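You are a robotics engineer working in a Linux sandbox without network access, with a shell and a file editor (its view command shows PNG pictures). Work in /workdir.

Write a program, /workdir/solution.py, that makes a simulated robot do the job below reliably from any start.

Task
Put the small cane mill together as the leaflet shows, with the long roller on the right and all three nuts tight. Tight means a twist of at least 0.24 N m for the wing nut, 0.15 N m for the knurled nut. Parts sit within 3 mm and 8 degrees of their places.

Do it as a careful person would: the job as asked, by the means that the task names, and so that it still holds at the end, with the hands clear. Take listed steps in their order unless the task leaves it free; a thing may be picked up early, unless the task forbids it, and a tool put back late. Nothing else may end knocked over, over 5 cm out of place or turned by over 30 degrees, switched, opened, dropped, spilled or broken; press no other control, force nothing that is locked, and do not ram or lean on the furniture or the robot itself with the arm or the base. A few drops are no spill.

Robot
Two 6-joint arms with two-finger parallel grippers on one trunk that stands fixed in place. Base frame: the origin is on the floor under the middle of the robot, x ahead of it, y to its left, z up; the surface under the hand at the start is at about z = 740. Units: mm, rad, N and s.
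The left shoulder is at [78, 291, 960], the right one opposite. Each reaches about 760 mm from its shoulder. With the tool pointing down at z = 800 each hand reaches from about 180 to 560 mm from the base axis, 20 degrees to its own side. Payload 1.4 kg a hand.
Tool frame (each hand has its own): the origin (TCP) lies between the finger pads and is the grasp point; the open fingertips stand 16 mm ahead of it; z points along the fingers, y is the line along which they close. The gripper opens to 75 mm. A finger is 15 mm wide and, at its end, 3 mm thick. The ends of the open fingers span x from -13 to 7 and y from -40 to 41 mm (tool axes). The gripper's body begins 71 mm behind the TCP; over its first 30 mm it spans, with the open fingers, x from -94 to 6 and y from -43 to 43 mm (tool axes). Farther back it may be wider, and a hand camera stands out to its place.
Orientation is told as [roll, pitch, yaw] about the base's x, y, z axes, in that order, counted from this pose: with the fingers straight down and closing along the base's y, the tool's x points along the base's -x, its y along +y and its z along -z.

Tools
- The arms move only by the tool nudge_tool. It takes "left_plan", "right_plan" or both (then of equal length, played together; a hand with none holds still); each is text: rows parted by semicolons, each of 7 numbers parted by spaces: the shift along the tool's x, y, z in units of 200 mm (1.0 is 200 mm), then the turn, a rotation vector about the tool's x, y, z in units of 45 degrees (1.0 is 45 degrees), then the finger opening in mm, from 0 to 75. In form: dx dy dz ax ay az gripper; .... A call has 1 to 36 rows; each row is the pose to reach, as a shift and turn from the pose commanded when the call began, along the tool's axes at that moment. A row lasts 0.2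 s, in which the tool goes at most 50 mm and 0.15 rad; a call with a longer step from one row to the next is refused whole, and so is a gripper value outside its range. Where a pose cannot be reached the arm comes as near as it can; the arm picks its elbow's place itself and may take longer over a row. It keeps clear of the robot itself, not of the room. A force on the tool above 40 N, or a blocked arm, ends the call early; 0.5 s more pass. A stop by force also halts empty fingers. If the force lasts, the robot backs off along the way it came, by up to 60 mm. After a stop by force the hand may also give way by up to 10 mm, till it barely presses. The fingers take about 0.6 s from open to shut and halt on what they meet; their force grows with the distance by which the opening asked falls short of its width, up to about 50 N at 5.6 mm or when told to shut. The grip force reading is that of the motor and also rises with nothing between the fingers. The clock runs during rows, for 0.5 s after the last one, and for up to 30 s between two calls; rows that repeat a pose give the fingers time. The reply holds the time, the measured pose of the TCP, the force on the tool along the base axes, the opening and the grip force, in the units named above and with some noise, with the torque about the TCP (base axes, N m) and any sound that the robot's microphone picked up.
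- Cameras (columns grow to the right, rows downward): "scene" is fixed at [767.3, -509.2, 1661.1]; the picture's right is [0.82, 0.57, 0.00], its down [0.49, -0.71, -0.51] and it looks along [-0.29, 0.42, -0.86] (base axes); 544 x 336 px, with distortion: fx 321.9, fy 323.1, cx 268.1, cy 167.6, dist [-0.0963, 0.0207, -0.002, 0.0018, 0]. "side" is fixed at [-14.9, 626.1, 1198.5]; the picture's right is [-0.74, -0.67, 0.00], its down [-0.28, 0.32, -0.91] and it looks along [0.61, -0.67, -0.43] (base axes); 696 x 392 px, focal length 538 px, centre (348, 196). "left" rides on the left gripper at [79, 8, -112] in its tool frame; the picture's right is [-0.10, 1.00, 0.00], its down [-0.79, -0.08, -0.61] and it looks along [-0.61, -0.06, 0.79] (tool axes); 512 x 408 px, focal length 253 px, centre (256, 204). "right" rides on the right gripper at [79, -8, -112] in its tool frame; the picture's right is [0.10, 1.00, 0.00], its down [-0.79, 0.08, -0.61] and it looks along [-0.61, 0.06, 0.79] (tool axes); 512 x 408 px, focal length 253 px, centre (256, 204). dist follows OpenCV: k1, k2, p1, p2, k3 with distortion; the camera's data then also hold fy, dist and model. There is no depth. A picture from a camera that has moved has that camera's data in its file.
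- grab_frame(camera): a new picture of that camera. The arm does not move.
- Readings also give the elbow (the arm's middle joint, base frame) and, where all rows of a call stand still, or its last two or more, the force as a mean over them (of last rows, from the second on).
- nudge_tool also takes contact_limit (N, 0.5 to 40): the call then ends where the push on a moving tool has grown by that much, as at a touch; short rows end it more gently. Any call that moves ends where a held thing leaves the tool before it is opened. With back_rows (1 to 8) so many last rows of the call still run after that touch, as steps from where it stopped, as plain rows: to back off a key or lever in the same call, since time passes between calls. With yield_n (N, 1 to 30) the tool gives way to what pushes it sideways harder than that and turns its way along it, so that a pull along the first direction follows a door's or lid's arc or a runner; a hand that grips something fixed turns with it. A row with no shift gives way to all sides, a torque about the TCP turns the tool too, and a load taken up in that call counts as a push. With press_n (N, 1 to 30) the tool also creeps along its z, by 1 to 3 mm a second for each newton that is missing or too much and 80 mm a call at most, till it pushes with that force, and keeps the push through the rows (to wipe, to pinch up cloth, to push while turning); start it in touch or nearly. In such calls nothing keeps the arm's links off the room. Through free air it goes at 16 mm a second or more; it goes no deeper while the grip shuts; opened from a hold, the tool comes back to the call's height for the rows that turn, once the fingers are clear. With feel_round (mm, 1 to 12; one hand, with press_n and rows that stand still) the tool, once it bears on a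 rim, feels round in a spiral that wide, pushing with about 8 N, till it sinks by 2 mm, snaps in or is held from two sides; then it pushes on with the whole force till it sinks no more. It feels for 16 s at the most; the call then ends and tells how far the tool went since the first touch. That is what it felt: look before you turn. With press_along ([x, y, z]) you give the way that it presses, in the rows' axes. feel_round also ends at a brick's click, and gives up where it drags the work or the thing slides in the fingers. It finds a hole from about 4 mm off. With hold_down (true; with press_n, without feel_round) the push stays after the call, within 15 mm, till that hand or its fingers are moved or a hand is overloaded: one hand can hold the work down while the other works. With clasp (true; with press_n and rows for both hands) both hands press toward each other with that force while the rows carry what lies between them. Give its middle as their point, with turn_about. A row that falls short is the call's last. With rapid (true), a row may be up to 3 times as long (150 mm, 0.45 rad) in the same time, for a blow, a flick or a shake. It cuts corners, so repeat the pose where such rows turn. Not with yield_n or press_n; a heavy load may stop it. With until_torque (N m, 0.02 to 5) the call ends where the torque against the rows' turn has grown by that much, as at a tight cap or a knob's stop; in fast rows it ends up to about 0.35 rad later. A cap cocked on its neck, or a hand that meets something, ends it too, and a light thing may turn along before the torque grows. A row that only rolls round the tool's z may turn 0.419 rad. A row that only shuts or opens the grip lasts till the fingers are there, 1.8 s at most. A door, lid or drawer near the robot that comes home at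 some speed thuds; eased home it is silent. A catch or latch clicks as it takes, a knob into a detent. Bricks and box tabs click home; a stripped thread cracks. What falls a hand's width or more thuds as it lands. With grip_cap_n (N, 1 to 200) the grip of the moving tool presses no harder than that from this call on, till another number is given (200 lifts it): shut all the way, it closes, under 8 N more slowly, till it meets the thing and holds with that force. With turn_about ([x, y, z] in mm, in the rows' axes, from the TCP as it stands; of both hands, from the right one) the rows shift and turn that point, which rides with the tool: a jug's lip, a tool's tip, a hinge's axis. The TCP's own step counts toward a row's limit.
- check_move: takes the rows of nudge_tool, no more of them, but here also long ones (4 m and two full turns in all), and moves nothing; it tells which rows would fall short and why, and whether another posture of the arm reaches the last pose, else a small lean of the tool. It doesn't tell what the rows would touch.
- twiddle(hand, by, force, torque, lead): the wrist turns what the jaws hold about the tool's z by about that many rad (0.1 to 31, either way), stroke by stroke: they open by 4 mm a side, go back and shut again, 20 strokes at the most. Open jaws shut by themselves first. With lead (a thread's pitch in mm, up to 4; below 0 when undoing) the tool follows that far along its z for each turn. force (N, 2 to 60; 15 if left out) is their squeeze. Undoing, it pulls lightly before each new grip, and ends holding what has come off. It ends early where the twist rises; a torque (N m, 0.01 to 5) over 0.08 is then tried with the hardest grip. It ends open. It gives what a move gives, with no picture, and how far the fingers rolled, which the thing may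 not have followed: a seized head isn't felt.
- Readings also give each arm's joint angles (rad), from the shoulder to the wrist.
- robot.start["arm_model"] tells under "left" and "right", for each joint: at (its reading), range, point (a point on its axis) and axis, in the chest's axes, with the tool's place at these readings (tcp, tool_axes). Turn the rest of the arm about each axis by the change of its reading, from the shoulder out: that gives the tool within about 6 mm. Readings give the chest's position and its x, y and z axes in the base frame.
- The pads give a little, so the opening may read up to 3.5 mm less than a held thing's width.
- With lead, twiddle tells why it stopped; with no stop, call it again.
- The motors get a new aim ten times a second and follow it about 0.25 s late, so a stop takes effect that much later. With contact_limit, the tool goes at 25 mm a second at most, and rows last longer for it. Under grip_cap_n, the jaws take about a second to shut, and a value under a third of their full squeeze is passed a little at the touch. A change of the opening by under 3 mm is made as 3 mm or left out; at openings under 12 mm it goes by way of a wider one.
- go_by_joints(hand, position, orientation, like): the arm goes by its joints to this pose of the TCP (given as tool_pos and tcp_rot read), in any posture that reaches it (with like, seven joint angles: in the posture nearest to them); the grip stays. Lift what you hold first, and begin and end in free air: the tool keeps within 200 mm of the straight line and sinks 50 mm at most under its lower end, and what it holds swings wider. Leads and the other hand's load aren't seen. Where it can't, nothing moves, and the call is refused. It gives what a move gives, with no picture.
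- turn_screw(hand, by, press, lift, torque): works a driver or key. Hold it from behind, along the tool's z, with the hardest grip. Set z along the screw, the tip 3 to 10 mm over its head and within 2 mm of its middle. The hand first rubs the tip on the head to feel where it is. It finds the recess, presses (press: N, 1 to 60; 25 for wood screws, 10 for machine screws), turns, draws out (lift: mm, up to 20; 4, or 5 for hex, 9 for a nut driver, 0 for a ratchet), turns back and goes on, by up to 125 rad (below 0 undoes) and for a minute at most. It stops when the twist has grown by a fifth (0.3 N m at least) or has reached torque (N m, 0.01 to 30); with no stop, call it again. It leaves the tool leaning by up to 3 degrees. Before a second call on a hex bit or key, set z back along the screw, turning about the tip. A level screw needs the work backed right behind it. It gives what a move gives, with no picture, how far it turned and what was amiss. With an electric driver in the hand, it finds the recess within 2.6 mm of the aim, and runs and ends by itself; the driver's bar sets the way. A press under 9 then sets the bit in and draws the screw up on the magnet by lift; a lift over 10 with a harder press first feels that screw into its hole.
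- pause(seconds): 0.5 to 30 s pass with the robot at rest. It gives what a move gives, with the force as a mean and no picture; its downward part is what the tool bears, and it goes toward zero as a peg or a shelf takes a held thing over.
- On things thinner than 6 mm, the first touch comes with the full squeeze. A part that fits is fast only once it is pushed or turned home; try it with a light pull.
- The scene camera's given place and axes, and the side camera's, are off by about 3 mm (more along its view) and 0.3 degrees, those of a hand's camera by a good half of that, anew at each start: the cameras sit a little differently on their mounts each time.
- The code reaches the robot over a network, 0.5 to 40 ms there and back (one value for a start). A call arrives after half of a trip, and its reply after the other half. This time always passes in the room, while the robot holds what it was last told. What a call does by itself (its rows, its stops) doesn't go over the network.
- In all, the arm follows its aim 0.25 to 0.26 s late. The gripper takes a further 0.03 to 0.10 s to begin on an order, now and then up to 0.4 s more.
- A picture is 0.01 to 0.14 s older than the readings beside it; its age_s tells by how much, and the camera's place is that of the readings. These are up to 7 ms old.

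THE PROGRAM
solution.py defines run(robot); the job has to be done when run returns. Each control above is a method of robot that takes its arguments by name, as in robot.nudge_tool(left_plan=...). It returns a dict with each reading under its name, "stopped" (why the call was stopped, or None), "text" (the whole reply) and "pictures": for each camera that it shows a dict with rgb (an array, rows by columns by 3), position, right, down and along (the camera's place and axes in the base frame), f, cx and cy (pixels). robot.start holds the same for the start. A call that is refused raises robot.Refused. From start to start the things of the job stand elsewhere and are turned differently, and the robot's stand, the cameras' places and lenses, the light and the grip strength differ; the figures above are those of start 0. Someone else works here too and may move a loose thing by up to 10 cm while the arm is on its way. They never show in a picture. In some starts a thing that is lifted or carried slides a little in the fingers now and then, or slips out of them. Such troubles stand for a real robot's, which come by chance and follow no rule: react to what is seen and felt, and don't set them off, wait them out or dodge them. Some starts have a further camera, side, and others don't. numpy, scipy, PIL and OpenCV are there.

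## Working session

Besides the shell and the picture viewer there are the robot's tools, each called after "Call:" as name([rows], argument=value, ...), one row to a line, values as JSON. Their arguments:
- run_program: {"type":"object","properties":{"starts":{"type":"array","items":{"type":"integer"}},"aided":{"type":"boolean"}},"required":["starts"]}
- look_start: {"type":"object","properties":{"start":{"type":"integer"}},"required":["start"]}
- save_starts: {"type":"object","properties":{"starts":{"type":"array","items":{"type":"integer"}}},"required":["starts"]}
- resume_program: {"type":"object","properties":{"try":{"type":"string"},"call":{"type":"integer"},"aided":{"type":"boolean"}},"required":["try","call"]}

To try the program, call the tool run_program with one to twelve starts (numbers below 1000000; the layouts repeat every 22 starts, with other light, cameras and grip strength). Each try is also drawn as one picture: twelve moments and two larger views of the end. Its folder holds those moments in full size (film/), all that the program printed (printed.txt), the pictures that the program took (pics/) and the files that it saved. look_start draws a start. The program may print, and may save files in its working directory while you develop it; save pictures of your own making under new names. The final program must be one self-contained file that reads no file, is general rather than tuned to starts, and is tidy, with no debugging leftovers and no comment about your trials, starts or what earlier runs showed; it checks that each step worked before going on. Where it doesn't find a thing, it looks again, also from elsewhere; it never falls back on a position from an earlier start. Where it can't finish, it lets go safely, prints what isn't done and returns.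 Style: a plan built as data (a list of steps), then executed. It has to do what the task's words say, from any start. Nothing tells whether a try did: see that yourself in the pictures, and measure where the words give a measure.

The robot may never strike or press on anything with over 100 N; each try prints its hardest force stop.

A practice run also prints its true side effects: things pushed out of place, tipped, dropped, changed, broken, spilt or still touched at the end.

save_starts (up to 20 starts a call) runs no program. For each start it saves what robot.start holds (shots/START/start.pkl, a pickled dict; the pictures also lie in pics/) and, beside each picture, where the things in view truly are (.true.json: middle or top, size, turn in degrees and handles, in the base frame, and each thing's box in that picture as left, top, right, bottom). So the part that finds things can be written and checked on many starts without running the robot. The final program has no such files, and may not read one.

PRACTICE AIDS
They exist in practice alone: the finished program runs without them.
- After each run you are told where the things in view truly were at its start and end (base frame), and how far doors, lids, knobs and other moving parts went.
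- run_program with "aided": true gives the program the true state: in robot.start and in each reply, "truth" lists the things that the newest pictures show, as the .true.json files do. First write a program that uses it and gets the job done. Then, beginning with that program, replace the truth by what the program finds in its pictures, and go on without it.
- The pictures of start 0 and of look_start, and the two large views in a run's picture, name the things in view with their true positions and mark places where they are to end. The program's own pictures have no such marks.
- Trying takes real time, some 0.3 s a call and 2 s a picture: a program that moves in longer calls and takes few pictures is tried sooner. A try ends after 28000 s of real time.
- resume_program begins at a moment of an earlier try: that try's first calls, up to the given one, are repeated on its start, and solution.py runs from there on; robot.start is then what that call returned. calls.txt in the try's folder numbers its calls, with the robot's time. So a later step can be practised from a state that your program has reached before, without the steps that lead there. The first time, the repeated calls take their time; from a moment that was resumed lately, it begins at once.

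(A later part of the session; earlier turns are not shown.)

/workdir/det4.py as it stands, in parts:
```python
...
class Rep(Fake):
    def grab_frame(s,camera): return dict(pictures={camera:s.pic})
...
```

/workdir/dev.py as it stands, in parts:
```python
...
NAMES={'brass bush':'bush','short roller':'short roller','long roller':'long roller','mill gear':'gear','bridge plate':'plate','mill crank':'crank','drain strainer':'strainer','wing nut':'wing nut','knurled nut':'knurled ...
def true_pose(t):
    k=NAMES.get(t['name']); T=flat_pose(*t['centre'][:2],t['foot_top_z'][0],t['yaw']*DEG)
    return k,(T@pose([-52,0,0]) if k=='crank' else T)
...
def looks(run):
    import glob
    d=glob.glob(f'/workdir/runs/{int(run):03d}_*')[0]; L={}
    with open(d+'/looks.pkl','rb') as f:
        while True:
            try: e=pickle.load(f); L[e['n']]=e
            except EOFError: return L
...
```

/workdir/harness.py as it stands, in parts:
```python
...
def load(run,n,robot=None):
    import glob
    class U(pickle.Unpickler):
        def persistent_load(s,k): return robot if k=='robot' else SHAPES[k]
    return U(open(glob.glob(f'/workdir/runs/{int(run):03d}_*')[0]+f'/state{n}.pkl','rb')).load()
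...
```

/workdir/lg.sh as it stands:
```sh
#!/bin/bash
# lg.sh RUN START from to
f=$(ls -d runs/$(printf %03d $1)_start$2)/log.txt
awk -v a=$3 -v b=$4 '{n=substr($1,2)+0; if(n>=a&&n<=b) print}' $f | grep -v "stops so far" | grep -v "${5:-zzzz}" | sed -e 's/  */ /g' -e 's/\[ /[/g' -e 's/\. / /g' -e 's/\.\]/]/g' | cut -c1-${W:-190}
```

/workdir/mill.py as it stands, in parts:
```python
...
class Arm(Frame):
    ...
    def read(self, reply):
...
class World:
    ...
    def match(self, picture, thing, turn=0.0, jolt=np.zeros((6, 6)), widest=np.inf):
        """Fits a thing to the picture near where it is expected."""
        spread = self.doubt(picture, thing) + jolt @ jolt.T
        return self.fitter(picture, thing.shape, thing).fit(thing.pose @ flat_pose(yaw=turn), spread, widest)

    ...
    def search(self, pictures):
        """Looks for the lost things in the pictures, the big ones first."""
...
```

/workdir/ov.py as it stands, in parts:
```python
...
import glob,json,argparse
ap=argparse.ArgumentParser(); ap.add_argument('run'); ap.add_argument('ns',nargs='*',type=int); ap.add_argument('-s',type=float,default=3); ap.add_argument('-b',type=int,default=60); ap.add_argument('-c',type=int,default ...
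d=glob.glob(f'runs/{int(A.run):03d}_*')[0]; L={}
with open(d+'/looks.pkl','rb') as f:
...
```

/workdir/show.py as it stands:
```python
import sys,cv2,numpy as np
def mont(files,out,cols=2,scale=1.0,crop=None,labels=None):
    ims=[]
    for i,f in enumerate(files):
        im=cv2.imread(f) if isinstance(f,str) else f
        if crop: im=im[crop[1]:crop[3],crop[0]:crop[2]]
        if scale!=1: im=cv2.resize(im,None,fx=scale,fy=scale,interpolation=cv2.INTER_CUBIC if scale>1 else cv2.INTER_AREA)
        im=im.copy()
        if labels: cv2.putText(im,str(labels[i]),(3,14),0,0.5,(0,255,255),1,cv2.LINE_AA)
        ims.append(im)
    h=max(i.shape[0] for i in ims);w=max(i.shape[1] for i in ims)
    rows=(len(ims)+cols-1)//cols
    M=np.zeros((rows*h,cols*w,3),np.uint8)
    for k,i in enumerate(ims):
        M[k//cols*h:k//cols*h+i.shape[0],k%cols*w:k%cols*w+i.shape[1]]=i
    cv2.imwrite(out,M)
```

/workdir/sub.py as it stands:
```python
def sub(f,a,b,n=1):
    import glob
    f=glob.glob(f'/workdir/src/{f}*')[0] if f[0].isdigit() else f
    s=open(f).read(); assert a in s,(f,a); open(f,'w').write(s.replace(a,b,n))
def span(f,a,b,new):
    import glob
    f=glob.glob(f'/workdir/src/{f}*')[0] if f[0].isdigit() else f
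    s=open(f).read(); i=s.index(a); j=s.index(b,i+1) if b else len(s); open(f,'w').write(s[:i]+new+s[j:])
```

```bash
cd /workdir && cat > tr.py <<'EOF'
# tr.py RUN START from to : truth of the focus thing at each look
from dev import *
def looks2(run,s):
    L={}
    with open(f'/workdir/runs/{int(run):03d}_start{s}/looks.pkl','rb') as f:
        while True:
            try: e=pickle.load(f); L[e['n']]=e
            except EOFError: return L
def near(e):
    k,T=e['focus'][0]; c=[x for x in e['truth'] or [] if NAMES.get(x['name'])==k]
    return min(c,key=lambda x:np.linalg.norm(true_pose(x)[1][:3,3]-T[:3,3])) if c else None
if __name__=='__main__':
    L=looks2(*sys.argv[1:3]); a,b=map(int,sys.argv[3:5])
    for n,e in L.items():
        if a<=n<=b and e['focus']:
            x=near(e); print(n,e['side'][0],e['focus'][0][0],x and (x['centre'],x['foot_top_z'],x['yaw'],x['tilt']))
EOF
python3 - <<'EOF'
from tr import *
import re
for s in range(8):
    L=looks2(29,s); txt=open(f'runs/029_start{s}/log.txt').read().splitlines()
    out=[]
    for i,l in enumerate(txt):
        m=re.match(r'#(\d+) \d+s (TAKE bush.*head.*tilt \d+|press . (30|37).*moved|dip)',l)
        if not m: continue
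        n=int(m.group(1)); e=L[min(k for k in L if k>n)] if n<max(L) else None
        if not e or not e['focus'] or e['focus'][0][0]!='bush': continue
        if 'TAKE' in l: out.append('\n   '+l.split()[4][0]+' '+re.search('head.*tilt \d+',l).group(0)); continue
        x=near(e); out.append('%s:%.1f'%(l.split()[2][0]+l.split()[4][:2] if 'press' in l else 'dip',x['foot_top_z'][0]-740) if x else '?')
    e=[e for e in L.values() if e['focus'] and e['focus'][0][0]=='short roller']
    print(s,' '.join(out))
EOF
```

```text
0 
   r head 43 tilt 30 dip:52.0 p30:41.0 
   l head 1 tilt 40 dip:48.0 p30:41.0
1 
   l head -13 tilt 45 dip:50.0 p30:42.0 
   l head -34 tilt 40 dip:49.0 p30:41.0
2 
   r head -31 tilt 35 dip:50.0 p30:41.0 
   l head -0 tilt 40 dip:50.0 p30:41.0
3 
   l head -29 tilt 45 dip:44.0 p30:44.0 p37:44.0 dip:50.0 p30:43.0 p37:43.0 dip:45.0 p30:43.0 p37:43.0 dip:47.0 p30:43.0 p37:43.0 dip:0.0 
   l head -22 tilt 45 dip:0.0 
   l head -34 tilt 45 dip:0.0 
   l head -19 tilt 45 dip:52.0 p30:43.0 p37:43.0 
   l head -44 tilt 45 dip:46.0 p30:42.0
4 
   r head -12 tilt 30 dip:47.0 p30:41.0 
   l head -90 tilt 40 dip:50.0 p30:43.0 p37:43.0 dip:46.0 p30:41.0
5 
   l head -16 tilt 40 dip:50.0 p30:42.0 
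   l head -15 tilt 35 dip:49.0 p30:41.0
6 
   r head 32 tilt 30 dip:50.0 p30:41.0 
   r head -42 tilt 30
7 
   l head -13 tilt 45 dip:49.0 p30:43.0 p37:43.0 dip:46.0 p30:42.0 
   l head -44 tilt 40 dip:49.0 p30:43.0 p37:43.0 dip:52.0 dip:52.0 dip:49.0 dip:0.0 
   l head -45 tilt 40 dip:50.0 p30:42.0<stdin>:11: SyntaxWarning: invalid escape sequence '\d'
```

```bash
cd /workdir && ./lg.sh 29 5 59 100 "glide\|miss [0-9]" | cut -c1-150; ./lg.sh 29 5 160 190 "glide\|miss [0-9]" | cut -c1-150
```

```text
#59 99s look l strainer OK 0.82/222 mill 0.64 [-60.1 -0 39.8] lean 0.4 yaw -45 | err [-11 3.6 0.1] tilt 0 yaw -103.0
#59 99s ===== 2 press in the left bush
#60 105s travel r [300 -380 1020] miss [2 0 -2] cpu 0.2 sim 6
#61 111s travel l [484 168 818] miss [-4 -1 -2] cpu 0.5 sim 6
#62 111s look l bush uns OK 0.84/183 mill 0.51 [-27.4 210.9 -0.4] lean 0.4 yaw -2 | err [-12.7 5.2 0.1] tilt 0 yaw -77.0
#62 111s TAKE bush left cost 2.0 at [494 165 740] head -16 tilt 40 goal [524 -21 781]
#63 113s travel l [486 168 789] miss [-0 -0 -0] cpu 0.4 sim 2
#64 113s look l bush OK 0.77/183 mill 0.55 [-27.5 210.9 -0.4] lean 0.4 yaw -4 | err [-12.6 5.1 0 ] tilt 0 yaw -77.0
#66 117s ease l miss [-2.2 0.2 -1.3] [0.1 0.5 -0.2] trail [-5 3 2 -19 -0 1] w 0.0 q3 2.16
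#67 117s look l bush OK 0.72/180 mill 0.52 [-27.5 210.7 -0.5] lean 0.3 yaw -4 | err [-12.3 4.9 -0 ] tilt 0 yaw -77.0
#68 120s ease l miss [-0.6 0.7 -0.3] [-0.2 -0.1 0.1] trail [-4 3 -2 -14 1 -0] w 0.0 q3 2.16
#69 120s look l bush OK 0.77/179 mill 0.52 [-27.6 210.7 -0.5] lean 0.2 yaw -6 | err [-12.3 4.9 -0 ] tilt 0 yaw -77.0
#70 121s set_grip l 0.0 moved [-0.2 -0.6 0.2] F [-1.1 0 -1 ] open 24.1
#71 121s look l bush OK 0.75/147 mill 0.55 [-27.8 210.8 -0.4] lean 0.2 yaw -3 | err [-13.5 5 0.1] tilt 0 yaw -78.0
#72 124s lift l 35.0 moved [1 0.1 32.9] F [-0.4 0.3 -2 ] open 24.1
#73 124s look l bush uns OK 0.67/147 mill 0.53 [-27 210.9 32.6] lean 0.4 yaw -3 | err [-12.8 5 0.2] tilt 0 yaw -78.0
#74 131s travel l [514 -24 844] miss [-3 1 -1] cpu 0.5 sim 7
#75 131s look l bush uns OK 0.73/147 mill 0.62 [-2.8 24.4 75 ] lean 1.2 yaw 30 | err [-10.9 4.6 0.3] tilt 1 yaw -46.0
#76 134s ease l miss [0.8 -0.4 0.7] [0 -0.3 0.2] trail [-4 2 2 -15 -3 -2] w 0.4 q3 1.14
#77 139s travel r [448 -158 882] miss [-2 -1 -2] cpu 0.2 sim 5
#78 139s look l bush OK 0.75/148 mill 0.60 [1 24.3 61.9] lean 0.2 yaw 30 | err [-10.2 4.6 -0.8] tilt 0 yaw -45.0
#79 139s look r bush OK 0.55/52 mill 0.49 [-0.3 24.1 62.5] lean 0.2 yaw 32 | err [-11.5 4.3 -0.2] tilt 0 yaw -45.0
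#80 142s ease l miss [1.1 -0.5 0.4] [-0.2 -0.3 -0.1] trail [-4 3 -1 -9 -2 0] w 0.4 q3 1.16
#81 145s ease l miss [0.8 0.4 1.8] [-0.2 -0.1 0 ] trail [-3 5 -2 -8 -1 1] w 0.4 q3 1.16
#82 145s look l bush OK 0.73/147 mill 0.63 [1.9 23.1 57.4] lean 0.3 yaw 30 | err [-11.3 4.3 -0.3] tilt 0 yaw -47.0
#83 145s look r bush OK 0.33/49 mill 0.49 [2.2 23.1 57.4] lean 0.3 yaw 29 | err [-11.1 4.3 -0.3] tilt 0 yaw -47.0
#84 148s ease l miss [-0.9 -0.6 -2.5] [-0.1 0.2 -0.1] trail [-3 3 -2 -7 0 0] w 0.4 q3 1.15
#85 150s ease l miss [-0.1 -0.5 1.3] [-0.2 -0.2 -0.1] trail [-4 6 -6 -4 0 1] w 0.4 q3 1.15
#86 150s look l bush OK 0.72/149 mill 0.63 [1 23.2 56.9] lean 0.3 yaw 30 | err [-11.3 4.4 0.2] tilt 0 yaw -46.0
#87 150s look r bush OK 0.32/49 mill 0.47 [0.9 23.2 57 ] lean 0.3 yaw 29 | err [-11.4 4.4 0.3] tilt 0 yaw -46.0
#88 153s dip l 11.7 moved [-1.2 0.7 -6.9] F [-1 0.8 3.3] open 24.1
#89 153s look l bush OK 0.71/125 mill 0.61 [-0.6 24.5 49.8] lean 0.4 yaw 29 | err [-11.9 4.7 0.1] tilt 1 yaw -46.0
#90 153s look r bush OK 0.24/35 mill 0.47 [-0.9 24.5 49.9] lean 0.4 yaw 29 | err [-12.2 4.7 0.2] tilt 1 yaw -46.0
#93 159s press l 30.0 moved [-0.4 -2 -7.8] F [1.7 -2.8 -0.3] open 24.1
#94 159s look l bush uns OK 0.84/101 mill 0.59 [-0.5 23.5 41.6] lean 0.6 yaw 29 | err [-11.8 4.6 -0.1] tilt 1 yaw -46.0
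#95 159s look r bush OK 0.55/29 mill 0.44 [-0.3 23.5 41.6] lean 0.6 yaw 29 | err [-11.6 4.6 -0.1] tilt 1 yaw -46.0
#97 161s set_grip l 42.1 moved [-0.1 0 0 ] F [2.9 -2.3 0.9] open 42.0
#99 165s lift l 27.2 moved [-0.6 0.2 27.5] F [-0.9 0.5 -1.2] open 42.0
#100 165s look l bush OK 0.82/117 mill 0.61 [-0.1 23.7 40.4] lean 0.2 yaw 30 | err [-11.4 3.8 -0.3] tilt 0 yaw -46.0
#100 165s ===== 3 press in the right bush
#160 269s look r short roller OK 0.43/189 mill 0.53 [4.8 18 75.4] lean 1.2 yaw 60 | err [-10.4 3.3 0.8] tilt 1 yaw -120.0
#161 272s ease l miss [0.8 -0.6 0.5] [0.2 -0 -0.1] trail [-5 -2 0 -7 -2 -2] w 4.4 q3 1.10
#162 272s look l short roller OK 0.66/253 mill 0.59 [0.8 22.6 64.5] lean 0.3 yaw 60 | err [-11.5 4.8 0.9] tilt 2 yaw -120.0
#163 272s look r short roller OK 0.45/189 mill 0.54 [0.6 22.8 64.6] lean 0.4 yaw 60 | err [-11.7 5 1 ] tilt 2 yaw -120.0
#164 275s ease l miss [0.5 -0.8 2 ] [-0.2 -0.1 -0.1] trail [-5 -2 3 -9 -1 -2] w 4.4 q3 1.11
#165 278s ease l miss [0.1 -0.2 1.4] [0 -0.3 -0.2] trail [-6 -1 3 -8 -2 -0] w 4.4 q3 1.12
#166 278s look l short roller OK 0.64/256 mill 0.62 [2.4 24.2 66.7] lean 0.3 yaw 60 | err [-10.9 4.3 1.1] tilt 1 yaw -120.0
#167 278s look r short roller OK 0.48/186 mill 0.52 [2.2 24.3 66.6] lean 0.3 yaw 60 | err [-11 4.5 1 ] tilt 1 yaw -120.0
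#168 281s ease l miss [0.3 -0.3 -0.7] [0.1 -0.3 -0.1] trail [-6 -1 0 -5 -3 1] w 4.4 q3 1.14
#169 281s look l short roller OK 0.63/254 mill 0.61 [1.8 23.4 64.3] lean 0.2 yaw 60 | err [-11.5 4.5 0.7] tilt 1 yaw -120.0
#170 281s look r short roller OK 0.49/187 mill 0.53 [1.6 23.6 64.3] lean 0.2 yaw 60 | err [-11.6 4.7 0.7] tilt 1 yaw -120.0
#171 284s ease l miss [-0.4 -0.2 -1.2] [-0.2 0.1 0.1] trail [-6 0 -4 -2 -2 -0] w 4.4 q3 1.15
#172 284s look l short roller OK 0.60/254 mill 0.63 [0.7 23.2 63.6] lean 0.2 yaw 60 | err [-11.5 4.4 1.1] tilt 1 yaw -120.0
#173 284s look r short roller OK 0.50/187 mill 0.53 [0.7 23.3 63.6] lean 0.2 yaw 60 | err [-11.6 4.5 1 ] tilt 1 yaw -120.0
#174 286s dip l 8.6 moved [-0.7 -0 -5.8] F [-9 7.1 -4.7] open 8.0
#175 288s drag l moved [0.8 0 -7.4] turn 0 F [1 -1.3 -0.8] M [-0.02 0.09 0.02] open 8.0
#176 289s drag l moved [0.6 -0.5 -3.2] turn -0 F [4.1 -2.1 2 ] M [0.15 0.26 0 ] open 8.0
#179 293s press l 8.0 moved [0 -0.3 -0.2] F [2.1 -1 -2.3] open 8.0
#180 293s look l short roller uns OK 0.66/253 mill 0.63 [2.8 22.1 46.8] lean 1.0 yaw 60 | err [-10.5 3.3 0.2] tilt 1 yaw -120.0
#181 293s look r short roller OK 0.41/179 mill 0.53 [2.2 22.6 47.2] lean 0.8 yaw 60 | err [-11.1 3.8 0.7] tilt 1 yaw -120.0
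#183 295s set_grip l 26.0 moved [1.1 -0.6 2.7] F [-2.3 1.9 -0.9] open 25.9
#185 300s lift l 34.6 moved [1.1 0.1 35.2] F [2.4 -2.1 -1.4] open 25.9
#186 300s look l short roller NO 0.13/260 mill 0.64 [0 24 47] lean 0.0 yaw 60 | err [88.7 -81.8 56.4] tilt 90 yaw -70.0
#187 300s look r short roller OK 0.30/205 mill 0.52 [-1.1 24.8 47.1] lean 2.4 yaw 59 | err [87.6 -81.1 56.5] tilt 90 yaw -70.0
#187 300s ===== 5 stand the long roller on the right
#188 306s travel r [300 -380 1020] miss [3 -1 -2] cpu 0.2 sim 6
#189 309s travel l [621 107 934] miss [-5 -1 -3] cpu 0.2 sim 4
#190 309s look l long roller uns OK 0.62/255 mill 0.00 [109.3 154.7 8 ] lean 0.8 yaw 103 | err [-10.5 7.2 0.5] tilt 0 yaw -77.0
#190 309s TAKE long roller left cost 3.0 at [631 110 749] head 14 tilt 50 goal [524 -70 787]
```

View /workdir/runs/029_start5/film.png

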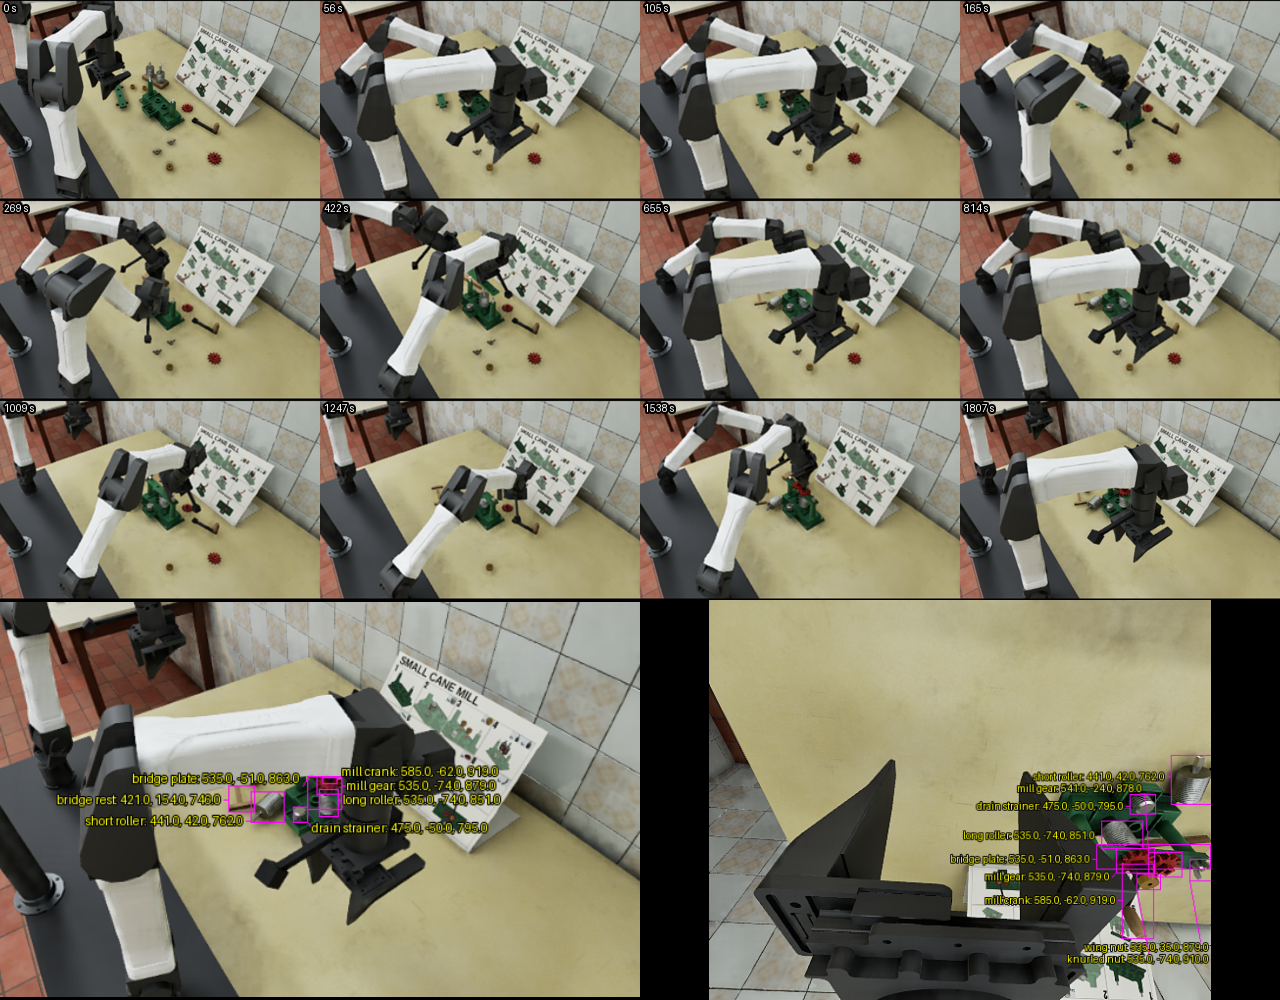

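```bash
cd /workdir && python3 - <<'EOF'
from sub import *
sub('ov.py',"ap.add_argument('run');","ap.add_argument('run'); ap.add_argument('start');")
sub('ov.py',"d=glob.glob(f'runs/{int(A.run):03d}_*')[0]","d=f'runs/{int(A.run):03d}_start{A.start}'")
EOF
python3 - <<'EOF'
from tr import *
L=looks2(29,5)
for n in (94,100,139,150,160,162,173,180,181,186,187,190):
    n=min(L,key=lambda m:abs(m-n)); e=L[n]
    print(n,[(x['name'][:7],x['centre'],x['tilt']) for x in e['truth'] if 'bush' in x['name'] or 'short' in x['name']])
print(L[180]['truth'][0])
EOF
python3 ov.py 29 5 173 180 181 186 187 100 -b 75 -s 2.7 -r
```

```text
94 [('brass b', [535.0, -27.0, 792.0], 1), ('short r', [625.0, 173.0, 799.0], 0), ('brass b', [553.0, 117.0, 750.0], 0)]
100 [('brass b', [535.0, -26.0, 791.0], 0), ('short r', [625.0, 173.0, 799.0], 0), ('brass b', [553.0, 117.0, 750.0], 0)]
139 [('brass b', [535.0, -26.0, 791.0], 0), ('short r', [625.0, 173.0, 799.0], 0), ('brass b', [535.0, -74.0, 791.0], 1)]
149 [('brass b', [535.0, -26.0, 791.0], 0), ('short r', [625.0, 173.0, 799.0], 0), ('brass b', [535.0, -74.0, 791.0], 1)]
160 [('brass b', [535.0, -26.0, 791.0], 0), ('short r', [539.0, -31.0, 867.0], 1), ('brass b', [535.0, -74.0, 791.0], 1)]
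162 [('brass b', [535.0, -26.0, 791.0], 0), ('short r', [536.0, -28.0, 856.0], 2), ('brass b', [535.0, -74.0, 791.0], 1)]
173 [('brass b', [535.0, -26.0, 791.0], 0), ('short r', [536.0, -27.0, 855.0], 1), ('brass b', [535.0, -74.0, 791.0], 1)]
180 [('brass b', [535.0, -27.0, 791.0], 1), ('short r', [537.0, -27.0, 838.0], 1), ('brass b', [535.0, -74.0, 791.0], 1)]
181 [('brass b', [535.0, -27.0, 791.0], 1), ('short r', [537.0, -27.0, 838.0], 1), ('brass b', [535.0, -74.0, 791.0], 1)]
186 [('brass b', [467.0, 150.0, 752.0], 68), ('short r', [435.0, 60.0, 762.0], 90), ('brass b', [535.0, -74.0, 791.0], 1)]
187 [('brass b', [467.0, 150.0, 752.0], 68), ('short r', [435.0, 60.0, 762.0], 90), ('brass b', [535.0, -74.0, 791.0], 1)]
190 [('brass b', [467.0, 150.0, 752.0], 68), ('short r', [435.0, 60.0, 762.0], 90), ('brass b', [535.0, -74.0, 791.0], 1)]
{'name': 'brass bush', 'centre': [535.0, -27.0, 791.0], 'size': [25.0, 25.0, 20.0], 'yaw': -46.0, 'tilt': 1, 'foot_top_z': [781.0, 802.0]}
```

View /workdir/v/a.png

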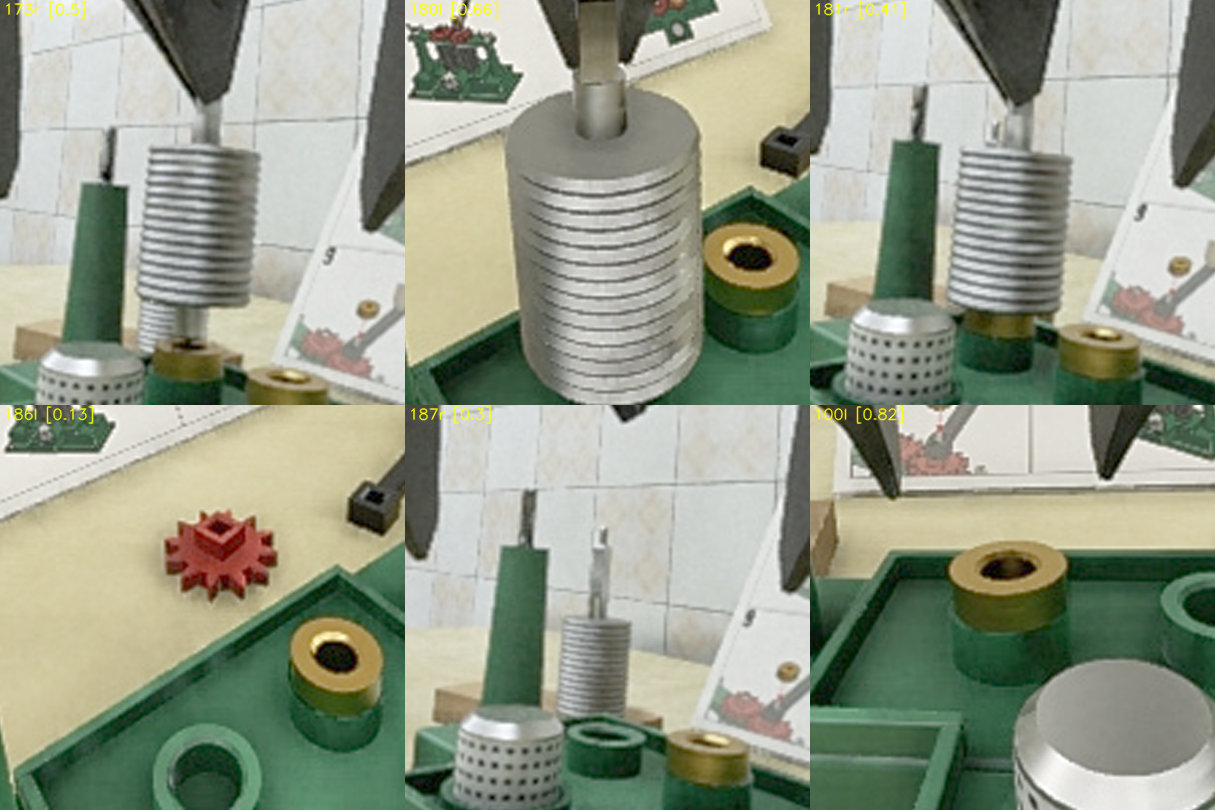

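```bash
cd /workdir && ls runs/029_start5 | head -20; sed -n 176,186p runs/029_start5/calls.txt | cut -c1-330; ./lg.sh 29 7 294 356 "glide\|miss [0-9]" | cut -c1-150
```

```text
calls.txt
film
film.png
log.txt
looks.pkl
pics
printed.txt
solution.py
state100.pkl
state139.pkl
state15.pkl
state187.pkl
state230.pkl
state278.pkl
state314.pkl
state444.pkl
state478.pkl
state59.pkl
state600.pkl
state641.pkl
176 288.9 s nudge_tool
177 290.4 s nudge_tool
178 291.8 s nudge_tool
179 292.7 s nudge_tool
180 292.7 s grab_frame
181 292.9 s grab_frame
182 294.0 s nudge_tool
183 295.1 s nudge_tool
184 298.1 s nudge_tool
185 300.0 s nudge_tool
186 300.0 s grab_frame
#294 472s look l bush OK 0.66/119 mill 0.53 [0 -23.9 40.9] lean 0.3 yaw -0 | err [-2.3 2.1 -0.3] tilt 1 yaw -53.0
#294 472s ===== 4 stand the short roller on the left
#295 478s travel r [300 -380 1020] miss [-1 -0 -4] cpu 0.2 sim 5
#296 484s travel l [618 207 909] miss [-4 -1 -3] cpu 0.4 sim 6
#297 484s look l short roller uns OK 0.56/245 mill 0.00 [97 255.3 7.8] lean 1.3 yaw 108 | err [-1.1 3.9 0.3] tilt 0 yaw -75.0
#297 484s TAKE short roller left cost 0.6 at [628 208 748] head 18 tilt 40 goal [532 -24 788]
#298 486s travel l [621 206 879] miss [-2 -2 -3] cpu 0.3 sim 2
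#299 486s look l short roller OK 0.55/260 mill 0.00 [96.5 255.4 8.1] lean 1.9 yaw 107 | err [-1.7 4 0.6] tilt 0 yaw -75.0
#301 490s ease l miss [0.7 -0.2 1 ] [-0.2 -0.1 -0.1] trail [-4 -1 6 -10 -0 -1] w 0.0 q3 1.30
#302 490s look l short roller OK 0.62/260 mill 0.00 [96.4 255.5 8.2] lean 1.8 yaw 106 | err [-1.8 4.1 0.7] tilt 0 yaw -75.0
#303 493s ease l miss [-0.3 -0.8 -2.3] [0 0.2 0 ] trail [-5 -4 8 -11 -1 -2] w 0.0 q3 1.29
#304 493s look l short roller OK 0.59/260 mill 0.00 [96.4 255.6 8.3] lean 1.8 yaw 106 | err [-1.8 4.2 0.7] tilt 0 yaw -75.0
#305 496s ease l miss [0.4 -0.9 1.3] [0.1 -0.1 0.1] trail [-5 -4 10 -13 -2 -3] w 0.0 q3 1.29
#306 496s look l short roller OK 0.58/260 mill 0.00 [96.3 255.7 8.3] lean 1.8 yaw 105 | err [-1.9 4.2 0.8] tilt 0 yaw -75.0
#307 497s set_grip l 0.0 moved [-0.1 0.5 -0.2] F [2.6 -0.6 0.2] open 7.9
#308 497s look l short roller OK 0.53/250 mill 0.00 [96.3 255.6 8.3] lean 1.8 yaw 105 | err [-1.8 5.1 0.8] tilt 0 yaw -74.0
#309 501s STOPPED stopped in row 13 (left hand): the held thing left the tool; the commanded pose is now the measured one
#309 501s key stopped in row 13 (left hand) the held thing left the tool; the commanded pose is now the measured one
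#312 504s set_grip l 18.0 moved [0 -0 0.1] F [0.5 -0.2 0.1] open 18.0
#313 507s lift l 45.0 moved [1.9 -0.6 44.6] F [1.3 0.1 -0.1] open 18.0
#314 510s travel l [494 221 960] miss [3 -1 2] cpu 0.2 sim 3
#315 510s shoot left fing 0.86 fing 0.96 mill 0.52 gear 0.34 long 0.46 bloc 0.61 bush 0.66 bush 0.54
#315 510s found short roller [627 210 748] 27 off 6
#315 510s still lost []
#316 513s travel l [619 206 909] miss [-3 2 -3] cpu 0.2 sim 3
#317 513s look l short roller uns OK 0.64/254 mill 0.00 [96.8 257.1 7.8] lean 1.3 yaw 18 | err [0.7 4.7 0.2] tilt 0 yaw -75.0
#317 513s TAKE short roller left cost 0.6 at [628 210 748] head 19 tilt 40 goal [533 -24 788]
#318 516s travel l [618 206 879] miss [-2 -1 -3] cpu 0.3 sim 2
#319 516s look l short roller OK 0.64/244 mill 0.00 [97.1 256.6 7.7] lean 1.6 yaw 17 | err [0.9 4.3 0.1] tilt 0 yaw -75.0
#321 520s ease l miss [0.3 0.2 1.3] [-0.1 -0.1 -0 ] trail [-5 -3 10 -13 -2 -2] w 0.0 q3 1.28
#322 520s look l short roller OK 0.61/241 mill 0.00 [97.3 256.5 7.6] lean 1.8 yaw 17 | err [1.2 4.2 0.1] tilt 0 yaw -75.0
#323 523s ease l miss [0.6 -0.7 -0.4] [0.1 -0.1 0 ] trail [-6 -4 11 -13 -3 -3] w 0.0 q3 1.29
#324 523s look l short roller OK 0.65/239 mill 0.00 [97.5 256.5 7.5] lean 2.0 yaw 16 | err [1.4 4.2 -0 ] tilt 0 yaw -75.0
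#325 524s set_grip l 0.0 moved [0 0.3 0.1] F [4.9 -1.2 0.5] open 7.9
#326 524s look l short roller OK 0.62/211 mill 0.00 [97.7 256.4 7.6] lean 2.1 yaw 16 | err [1.6 5 0 ] tilt 0 yaw -74.0
#328 530s lift l 35.0 moved [-1.1 0.7 35.2] F [2.1 -0.4 -5.9] open 7.9
#329 530s look l short roller uns OK 0.75/240 mill 0.00 [97.4 255.6 45 ] lean 1.2 yaw 17 | err [1.3 4.3 1.5] tilt 1 yaw -74.0
#330 536s travel l [525 -20 928] miss [1 1 -1] cpu 0.4 sim 6
#331 536s look l short roller uns OK 0.61/238 mill 0.52 [-2 26.6 85.4] lean 0.9 yaw -29 | err [-1.3 1.5 0.1] tilt 2 yaw -119.0
#332 539s ease l miss [2.9 -1 2.5] [-0.4 -0.7 -0.1] trail [-4 -7 9 -9 -2 -0] w 4.9 q3 1.13
#333 544s travel r [447 -110 872] miss [-4 -6 -14] cpu 0.3 sim 6
#334 544s look l short roller OK 0.62/241 mill 0.50 [4.4 20.6 74.5] lean 0.9 yaw -30 | err [-0.9 0.5 0.3] tilt 2 yaw -120.0
#335 544s look r short roller OK 0.39/178 mill 0.51 [2.4 21.9 75.7] lean 0.5 yaw -30 | err [-2.9 1.8 1.5] tilt 2 yaw -120.0
#336 547s ease l miss [-0.6 1.7 -0.8] [-0.1 -0 0.1] trail [-3 -3 -1 -5 -1 -0] w 4.8 q3 1.17
#337 550s ease l miss [0.3 -0.3 -0.5] [-0.2 -0.2 0.1] trail [-3 -3 -4 -1 -1 -1] w 4.7 q3 1.16
#338 553s ease l miss [0.5 -0.6 1.5] [0.1 -0.2 0.2] trail [-4 -3 -2 -3 -4 -2] w 4.7 q3 1.15
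#339 553s look l short roller OK 0.60/245 mill 0.47 [0.6 22.8 65.5] lean 0.3 yaw -30 | err [-3.7 2.6 2.2] tilt 2 yaw -120.0
#340 553s look r short roller OK 0.47/179 mill 0.47 [0.6 22.8 65.3] lean 0.4 yaw -30 | err [-3.7 2.6 2 ] tilt 2 yaw -120.0
#341 555s dip l 10.3 moved [-0.4 -0.1 -6.9] F [-5.7 3.9 -3.1] open 7.9
#342 557s drag l moved [0.6 0.3 -10.4] turn 0 F [2.2 -2.3 0.2] M [0.1 0.18 0.06] open 7.9
#343 558s drag l moved [0.8 -0.8 0.2] turn -0 F [7.9 -7 5.9] M [0.26 0.43 0.05] open 7.9
#346 562s press l 8.0 moved [-0.3 0.3 -0.7] F [0.6 -1 -5.5] open 7.9
#347 562s look l short roller uns OK 0.60/241 mill 0.51 [2.3 22.2 47.5] lean 0.4 yaw -30 | err [-1.9 2 1.2] tilt 2 yaw -120.0
#348 562s look r short roller OK 0.36/161 mill 0.49 [1.4 22.9 48.1] lean 0.4 yaw -30 | err [-2.9 2.6 1.9] tilt 2 yaw -120.0
#350 564s set_grip l 25.9 moved [-0 0.3 0.3] F [-3.2 2 -1.3] open 25.9
#351 567s lift l 36.2 moved [-0.1 -0.5 30.7] F [-2.5 2 -2.5] open 25.9
#352 567s look l short roller NO 0.14/260 mill 0.45 [-0 24 47] lean 0.0 yaw -30 | err [8.8 -1.3 3.7] tilt 12 yaw -119.0
#353 567s look r short roller NO 0.14/195 mill 0.49 [-0 24 47] lean 0.0 yaw -30 | err [8.8 -1.3 3.7] tilt 12 yaw -119.0
#354 567s look l short roller NO 0.14/260 mill 0.46 [0 24 47] lean 0.0 yaw -30 | err [8.8 -1.3 3.7] tilt 12 yaw -119.0
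#354 567s TROUBLE the short roller does not show in its seat @ fit_part
#356 570s set_grip l 43.9 moved [0.3 0.4 0.1] F [4.3 -3.2 2.1] open 43.9
```

```bash
cd /workdir && python3 - <<'EOF'
from tr import *
import re
for s in (0,1,2,3,4,5,7):
    L=looks2(29,s); txt=open(f'runs/029_start{s}/log.txt').read()
    st={int(k):int(n) for n,k in re.findall(r'#(\d+) \d+s ===== (\d+)',txt)}
    print('start',s)
    for k in (4,5):
        if k not in st: continue
        end=st.get(k+1,354); ns=[n for n in L if n<=end]; 
        rel=[int(n) for n in re.findall(r'#(\d+) \d+s set_grip . 2[56]',txt) if st[k]<int(n)<=end][-1]
        for n in (max(m for m in L if m<rel),min(m for m in L if m>rel),min([m for m in L if m>rel+25] or [max(L)])):
            e=L[n]; y=-26 if k==4 else -74
            print('  ',k,n,[(x['name'][:5],x['centre'],x['tilt']) for x in e['truth'] if ('bush' in x['name'] or 'roller' in x['name']) and abs(x['centre'][1]-y)<20 and abs(x['centre'][0]-535)<30])
EOF
```

```text
start 0
   4 161 [('brass', [535.0, -27.0, 791.0], 1), ('short', [537.0, -28.0, 838.0], 1)]
   4 165 [('brass', [535.0, -26.0, 791.0], 0), ('short', [536.0, -27.0, 838.0], 0)]
   4 192 [('brass', [535.0, -26.0, 791.0], 0), ('short', [535.0, -26.0, 838.0], 0)]
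   5 209 [('brass', [535.0, -74.0, 792.0], 1), ('long ', [535.0, -75.0, 851.0], 1)]
   5 214 [('brass', [535.0, -74.0, 792.0], 1), ('long ', [535.0, -75.0, 851.0], 1)]
   5 236 [('brass', [535.0, -74.0, 792.0], 1), ('long ', [535.0, -75.0, 851.0], 1)]
start 1
   4 173 [('short', [538.0, -28.0, 839.0], 4), ('brass', [535.0, -26.0, 792.0], 4)]
   4 177 [('short', [538.0, -28.0, 839.0], 4), ('brass', [535.0, -26.0, 792.0], 4)]
   4 203 [('short', [538.0, -27.0, 839.0], 3), ('brass', [535.0, -26.0, 792.0], 3)]
   5 215 [('brass', [535.0, -74.0, 791.0], 0), ('long ', [536.0, -76.0, 851.0], 2)]
   5 220 [('brass', [535.0, -74.0, 791.0], 0), ('long ', [535.0, -73.0, 851.0], 0)]
   5 245 [('brass', [535.0, -74.0, 791.0], 0), ('long ', [535.0, -73.0, 851.0], 0)]
start 2
   4 244 [('brass', [535.0, -26.0, 792.0], 2), ('short', [537.0, -28.0, 839.0], 2)]
   4 248 [('brass', [535.0, -26.0, 792.0], 2), ('short', [537.0, -28.0, 839.0], 2)]
   4 280 [('brass', [535.0, -26.0, 791.0], 2), ('short', [536.0, -27.0, 838.0], 2)]
   5 292 [('brass', [535.0, -74.0, 791.0], 1), ('long ', [536.0, -76.0, 851.0], 2)]
   5 296 [('brass', [535.0, -74.0, 791.0], 1), ('long ', [536.0, -75.0, 851.0], 1)]
   5 321 [('brass', [535.0, -74.0, 791.0], 1), ('long ', [536.0, -75.0, 851.0], 1)]
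start 3
   4 383 [('short', [539.0, -28.0, 839.0], 4), ('brass', [535.0, -26.0, 792.0], 4)]
   4 388 [('short', [539.0, -28.0, 839.0], 4), ('brass', [535.0, -26.0, 792.0], 4)]
   4 411 [('short', [538.0, -28.0, 839.0], 4), ('brass', [535.0, -26.0, 792.0], 4)]
   5 427 [('brass', [535.0, -74.0, 791.0], 0), ('long ', [536.0, -75.0, 851.0], 1)]
   5 432 [('brass', [535.0, -74.0, 791.0], 0), ('long ', [536.0, -74.0, 850.0], 0)]
   5 462 [('brass', [535.0, -74.0, 791.0], 0), ('long ', [536.0, -74.0, 850.0], 0)]
start 4
   4 217 [('brass', [535.0, -26.0, 791.0], 0), ('short', [536.0, -27.0, 838.0], 1)]
   4 221 [('brass', [535.0, -26.0, 791.0], 0), ('short', [535.0, -26.0, 838.0], 0)]
   4 247 [('brass', [535.0, -26.0, 791.0], 0), ('short', [535.0, -26.0, 838.0], 0)]
   5 299 [('brass', [534.0, -74.0, 792.0], 1), ('long ', [535.0, -76.0, 851.0], 1)]
   5 304 [('brass', [534.0, -74.0, 792.0], 1), ('long ', [535.0, -76.0, 851.0], 1)]
   5 328 [('brass', [534.0, -74.0, 792.0], 1), ('long ', [535.0, -76.0, 851.0], 1)]
start 5
   4 181 [('brass', [535.0, -27.0, 791.0], 1), ('short', [537.0, -27.0, 838.0], 1)]
   4 186 []
   4 210 []
   5 225 [('brass', [535.0, -74.0, 791.0], 1), ('long ', [536.0, -76.0, 851.0], 2)]
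   5 230 [('brass', [535.0, -74.0, 791.0], 1), ('long ', [536.0, -75.0, 851.0], 1)]
   5 254 [('brass', [535.0, -74.0, 791.0], 1), ('long ', [536.0, -75.0, 851.0], 1)]
start 7
   4 348 [('short', [537.0, -28.0, 838.0], 2), ('brass', [535.0, -27.0, 791.0], 2)]
   4 352 [('short', [524.0, -23.0, 840.0], 12), ('brass', [534.0, -26.0, 794.0], 12)]
   4 376 [('short', [524.0, -23.0, 840.0], 12), ('brass', [534.0, -26.0, 794.0], 12)]
```

```bash
cd /workdir && cp solution.py full.py && cat > solution.py <<'EOF'
def show(robot,tag):
    r=robot.grab_frame(camera='right')
    print(tag,[(x['name'][:5],x['centre'],x['tilt']) for x in r['truth'] if ('bush' in x['name'] or 'short' in x['name'])])
def run(robot):
    print(robot.start.get('text'))
    show(robot,'begin')
    r=robot.nudge_tool(left_plan='0 0 0 0 0 0 26;0 0 0 0 0 0 26'); print(r['text'])
    show(robot,'open')
    r=robot.pause(seconds=1); show(robot,'pause')
EOF
```

```text
(no output)
```

Call:
resume_program(try="029_start5", call=182, aided=true)

```text
start 5: the program ran to its end; ended at 297 s after 5 calls; force stops 0; side effects: none; picture: runs/030_start5/film.png
truly, at the start (base frame, mm): brass bush middle [507.0, 160.0, 750.0], turned -77.0 degrees; short roller middle [625.0, 173.0, 799.0], turned -77.0 degrees; mill gear middle [643.0, -114.0, 749.0], turned -77.0 degrees; brass bush middle [553.0, 117.0, 750.0], turned -103.0 degrees; long roller middle [642.0, 103.0, 811.0], turned -77.0 degrees; mill gear middle [552.0, -383.0, 749.0], turned -97.0 degrees; bridge plate middle [425.0, 149.0, 757.0], turned -107.0 degrees; mill crank middle [632.0, -243.0, 770.0], turned -75.0 degrees; drain strainer middle [528.0, 283.0, 755.0], turned -72.0 degrees; wing nut middle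 [386.0, -231.0, 750.0], turned -25.0 degrees; wing nut middle [460.0, -226.0, 750.0], turned -16.0 degrees; knurled nut middle [386.0, -313.0, 747.0], turned -102.0 degrees; bridge rest middle [425.0, 149.0, 746.0], turned -107.0 degrees; drilled block middle [634.0, 138.0, 751.0], turned -77.0 degrees
truly, at the end (base frame, mm): brass bush middle [467.0, 150.0, 752.0], turned -90.0 degrees; short roller middle [435.0, 60.0, 762.0], turned -70.0 degrees; mill gear middle [643.0, -114.0, 749.0], turned -77.0 degrees; brass bush middle [535.0, -74.0, 791.0], turned -130.0 degrees; long roller middle [642.0, 103.0, 811.0], turned -77.0 degrees; mill gear middle [552.0, -383.0, 749.0], turned -97.0 degrees; bridge plate middle [422.0, 153.0, 757.0], turned -110.0 degrees; mill crank middle [632.0, -243.0, 770.0], turned -75.0 degrees; drain strainer middle [475.0, -50.0, 795.0], turned -103.0 degrees; wing nut middle [386.0, -231.0, 750.0], turned -25.0 degrees; wing nut middle [460.0, -226.0, 750.0], turned -16.0 degrees; knurled nut middle [386.0, -313.0, 747.0], turned -102.0 degrees; drilled block middle [634.0, 138.0, 751.0], turned -77.0 degrees; bridge rest middle [422.0, 153.0, 746.0], turned -110.0 degrees; cane mill leaflet middle [831.0, -108.0, 873.0], turned -89.0 degrees
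clock: 294.0
left_tool_pos: [528.8, -38.0, 910.8]
left_tcp_rot: [-0.044, -0.732, -0.513]
left_force: [2.6, -0.5, 0.0]
left_moment: [-0.06, -0.17, -0.04]
left_opening: 8.0
left_finger_force: 56.2
left_joint angles: [0.628, 0.749, 0.0, 1.197, 0.463, 1.604, 0.086]
left_elbow: [221.9, 183.0, 1153.0]
right_tool_pos: [447.2, -109.8, 870.8]
right_tcp_rot: [0.07, -1.039, 0.695]
right_force: [-0.4, -0.8, -0.7]
right_moment: [-0.08, 0.05, 0.03]
right_opening: 74.9
right_finger_force: 0.0
right_joint angles: [0.332, 0.244, 0.0, 2.379, -0.475, 1.192, -0.195]
right_elbow: [138.8, -273.1, 1215.9]
left joints allow a turn about the tool's z of: [2.094, -1.92]
chest position: [0.1, 0.2, 959.8]
chest axes: [[1.0, 0.0, 0.0], [0.0, 1.0, 0.0], [0.0, 0.0, 1.0]]
stops so far: 1
begin [('brass', [535.0, -27.0, 791.0], 1), ('short', [537.0, -27.0, 838.0], 1), ('brass', [535.0, -74.0, 791.0], 1)]
clock: 295.1
left_tool_pos: [529.5, -38.7, 913.7]
left_tcp_rot: [-0.047, -0.738, -0.511]
left_force: [-1.5, 0.7, -1.4]
left_mean force: [-0.75, 0.77, -0.62]
left_moment: [-0.06, -0.07, 0.02]
left_opening: 25.9
left_finger_force: 0.0
left_joint angles: [0.628, 0.747, 0.0, 1.196, 0.461, 1.602, 0.086]
left_elbow: [221.1, 182.8, 1154.0]
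right_tool_pos: [447.2, -109.8, 870.8]
right_tcp_rot: [0.07, -1.039, 0.695]
right_force: [1.1, 0.3, -0.9]
right_mean force: [0.6, -0.13, -0.2]
right_moment: [-0.06, 0.07, 0.0]
right_opening: 74.9
right_finger_force: 0.0
right_joint angles: [0.332, 0.244, 0.0, 2.379, -0.475, 1.192, -0.195]
right_elbow: [138.8, -273.1, 1215.9]
left joints allow a turn about the tool's z of: [2.094, -1.92]
chest position: [0.1, 0.2, 959.8]
chest axes: [[1.0, 0.0, 0.0], [0.0, 1.0, 0.0], [0.0, 0.0, 1.0]]
stops so far: 1
open [('brass', [483.0, 191.0, 753.0], 56), ('short', [435.0, 60.0, 762.0], 90), ('brass', [535.0, -74.0, 791.0], 1)]
pause [('brass', [467.0, 150.0, 752.0], 68), ('short', [435.0, 60.0, 762.0], 90), ('brass', [535.0, -74.0, 791.0], 1)]
```

```bash
cd /workdir && cat > solution.py <<'EOF'
def show(robot,tag,r0=None):
    r=robot.grab_frame(camera='right')
    print(tag,[(x['name'][:5],x['centre'],x['tilt'],x['foot_top_z']) for x in r['truth'] if ('bush' in x['name'] or 'short' in x['name']) and x['centre'][1]>-60],r0 and [r0[k] for k in ('left_tool_pos','left_force','left_opening','left_finger_force')])
def run(robot):
    show(robot,'begin')
    show(robot,'pause',robot.pause(seconds=2))
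    for cap in (30,15,8,4,2):
        show(robot,'cap %d'%cap,robot.nudge_tool(left_plan='0 0 0 0 0 0 0;0 0 0 0 0 0 0',grip_cap_n=cap))
    for g in (8,11,14,18,26):
        show(robot,'open %d'%g,robot.nudge_tool(left_plan=f'0 0 0 0 0 0 {g};0 0 0 0 0 0 {g}'))
EOF
```

```text
(no output)
```

Call:
resume_program(try="029_start5", call=182, aided=true)

```text
start 5: the program ran to its end; ended at 307 s after 23 calls; force stops 0; side effects: none; picture: runs/031_start5/film.png
truly, at the start (base frame, mm): brass bush middle [507.0, 160.0, 750.0], turned -77.0 degrees; short roller middle [625.0, 173.0, 799.0], turned -77.0 degrees; mill gear middle [643.0, -114.0, 749.0], turned -77.0 degrees; brass bush middle [553.0, 117.0, 750.0], turned -103.0 degrees; long roller middle [642.0, 103.0, 811.0], turned -77.0 degrees; mill gear middle [552.0, -383.0, 749.0], turned -97.0 degrees; bridge plate middle [425.0, 149.0, 757.0], turned -107.0 degrees; mill crank middle [632.0, -243.0, 770.0], turned -75.0 degrees; drain strainer middle [528.0, 283.0, 755.0], turned -72.0 degrees; wing nut middle [386.0, -231.0, 750.0], turned -25.0 degrees; wing nut middle [460.0, -226.0, 750.0], turned -16.0 degrees; knurled nut middle [386.0, -313.0, 747.0], turned -102.0 degrees; bridge rest middle [425.0, 149.0, 746.0], turned -107.0 degrees; drilled block middle [634.0, 138.0, 751.0], turned -77.0 degrees
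truly, at the end (base frame, mm): brass bush middle [536.0, -26.0, 792.0], turned -55.0 degrees; short roller middle [540.0, -28.0, 839.0], turned -120.0 degrees; mill gear middle [643.0, -114.0, 749.0], turned -77.0 degrees; brass bush middle [535.0, -74.0, 791.0], turned -130.0 degrees; long roller middle [642.0, 103.0, 811.0], turned -77.0 degrees; mill gear middle [552.0, -383.0, 749.0], turned -97.0 degrees; bridge plate middle [425.0, 149.0, 757.0], turned -107.0 degrees; mill crank middle [632.0, -243.0, 770.0], turned -75.0 degrees; drain strainer middle [475.0, -50.0, 795.0], turned -103.0 degrees; wing nut middle [386.0, -231.0, 750.0], turned -25.0 degrees; wing nut middle [460.0, -226.0, 750.0], turned -16.0 degrees; knurled nut middle [386.0, -313.0, 747.0], turned -102.0 degrees; drilled block middle [634.0, 138.0, 751.0], turned -77.0 degrees; bridge rest middle [425.0, 149.0, 746.0], turned -107.0 degrees; cane mill leaflet middle [831.0, -108.0, 873.0], turned -89.0 degrees
begin [('brass', [535.0, -27.0, 791.0], 1, [781.0, 801.0]), ('short', [537.0, -27.0, 838.0], 1, [787.0, 890.0])] None
pause [('brass', [536.0, -26.0, 793.0], 6, [781.0, 805.0]), ('short', [536.0, -26.0, 841.0], 1, [790.0, 893.0])] [[529.3, -37.6, 912.2], [2.1, -1.9, -0.6], 8.0, 56.1]
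cap 30 [('brass', [536.0, -26.0, 793.0], 6, [781.0, 805.0]), ('short', [536.0, -26.0, 841.0], 1, [790.0, 893.0])] [[529.1, -37.8, 912.2], [2.1, -1.2, -0.6], 8.0, 28.3]
cap 15 [('brass', [536.0, -26.0, 793.0], 5, [781.0, 805.0]), ('short', [536.0, -26.0, 841.0], 1, [790.0, 893.0])] [[529.0, -37.9, 912.2], [1.4, -1.1, 0.2], 8.0, 16.6]
cap 8 [('brass', [536.0, -26.0, 793.0], 5, [781.0, 805.0]), ('short', [536.0, -26.0, 841.0], 1, [790.0, 893.0])] [[528.9, -37.9, 912.1], [2.7, -0.2, -0.3], 8.0, 5.1]
cap 4 [('brass', [536.0, -26.0, 793.0], 5, [781.0, 805.0]), ('short', [536.0, -26.0, 841.0], 1, [790.0, 893.0])] [[528.9, -37.9, 912.1], [1.7, -0.7, 0.0], 8.0, 5.9]
cap 2 [('brass', [536.0, -26.0, 793.0], 5, [781.0, 804.0]), ('short', [536.0, -26.0, 841.0], 1, [790.0, 893.0])] [[528.9, -37.9, 912.1], [1.4, -0.9, -0.3], 8.0, 5.6]
open 8 [('brass', [536.0, -26.0, 792.0], 6, [781.0, 804.0]), ('short', [540.0, -28.0, 839.0], 6, [786.0, 892.0])] [[528.8, -37.9, 912.0], [-1.7, 1.7, -1.1], 8.4, 1.1]
open 11 [('brass', [536.0, -26.0, 792.0], 6, [781.0, 804.0]), ('short', [540.0, -28.0, 839.0], 6, [786.0, 892.0])] [[528.9, -37.8, 912.0], [-1.6, 0.8, -0.2], 11.5, 0.0]
open 14 [('brass', [536.0, -26.0, 792.0], 6, [781.0, 804.0]), ('short', [540.0, -28.0, 839.0], 6, [786.0, 892.0])] [[528.9, -37.9, 912.1], [-2.3, 0.7, -0.7], 14.3, 0.2]
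open 18 [('brass', [536.0, -26.0, 792.0], 6, [781.0, 804.0]), ('short', [540.0, -28.0, 839.0], 6, [786.0, 892.0])] [[529.1, -37.6, 912.1], [-0.7, 0.9, -0.3], 18.5, 0.0]
open 26 [('brass', [536.0, -26.0, 792.0], 6, [781.0, 804.0]), ('short', [540.0, -28.0, 839.0], 6, [786.0, 892.0])] [[529.0, -37.9, 912.2], [-0.3, 2.1, 0.3], 26.2, 0.0]
```

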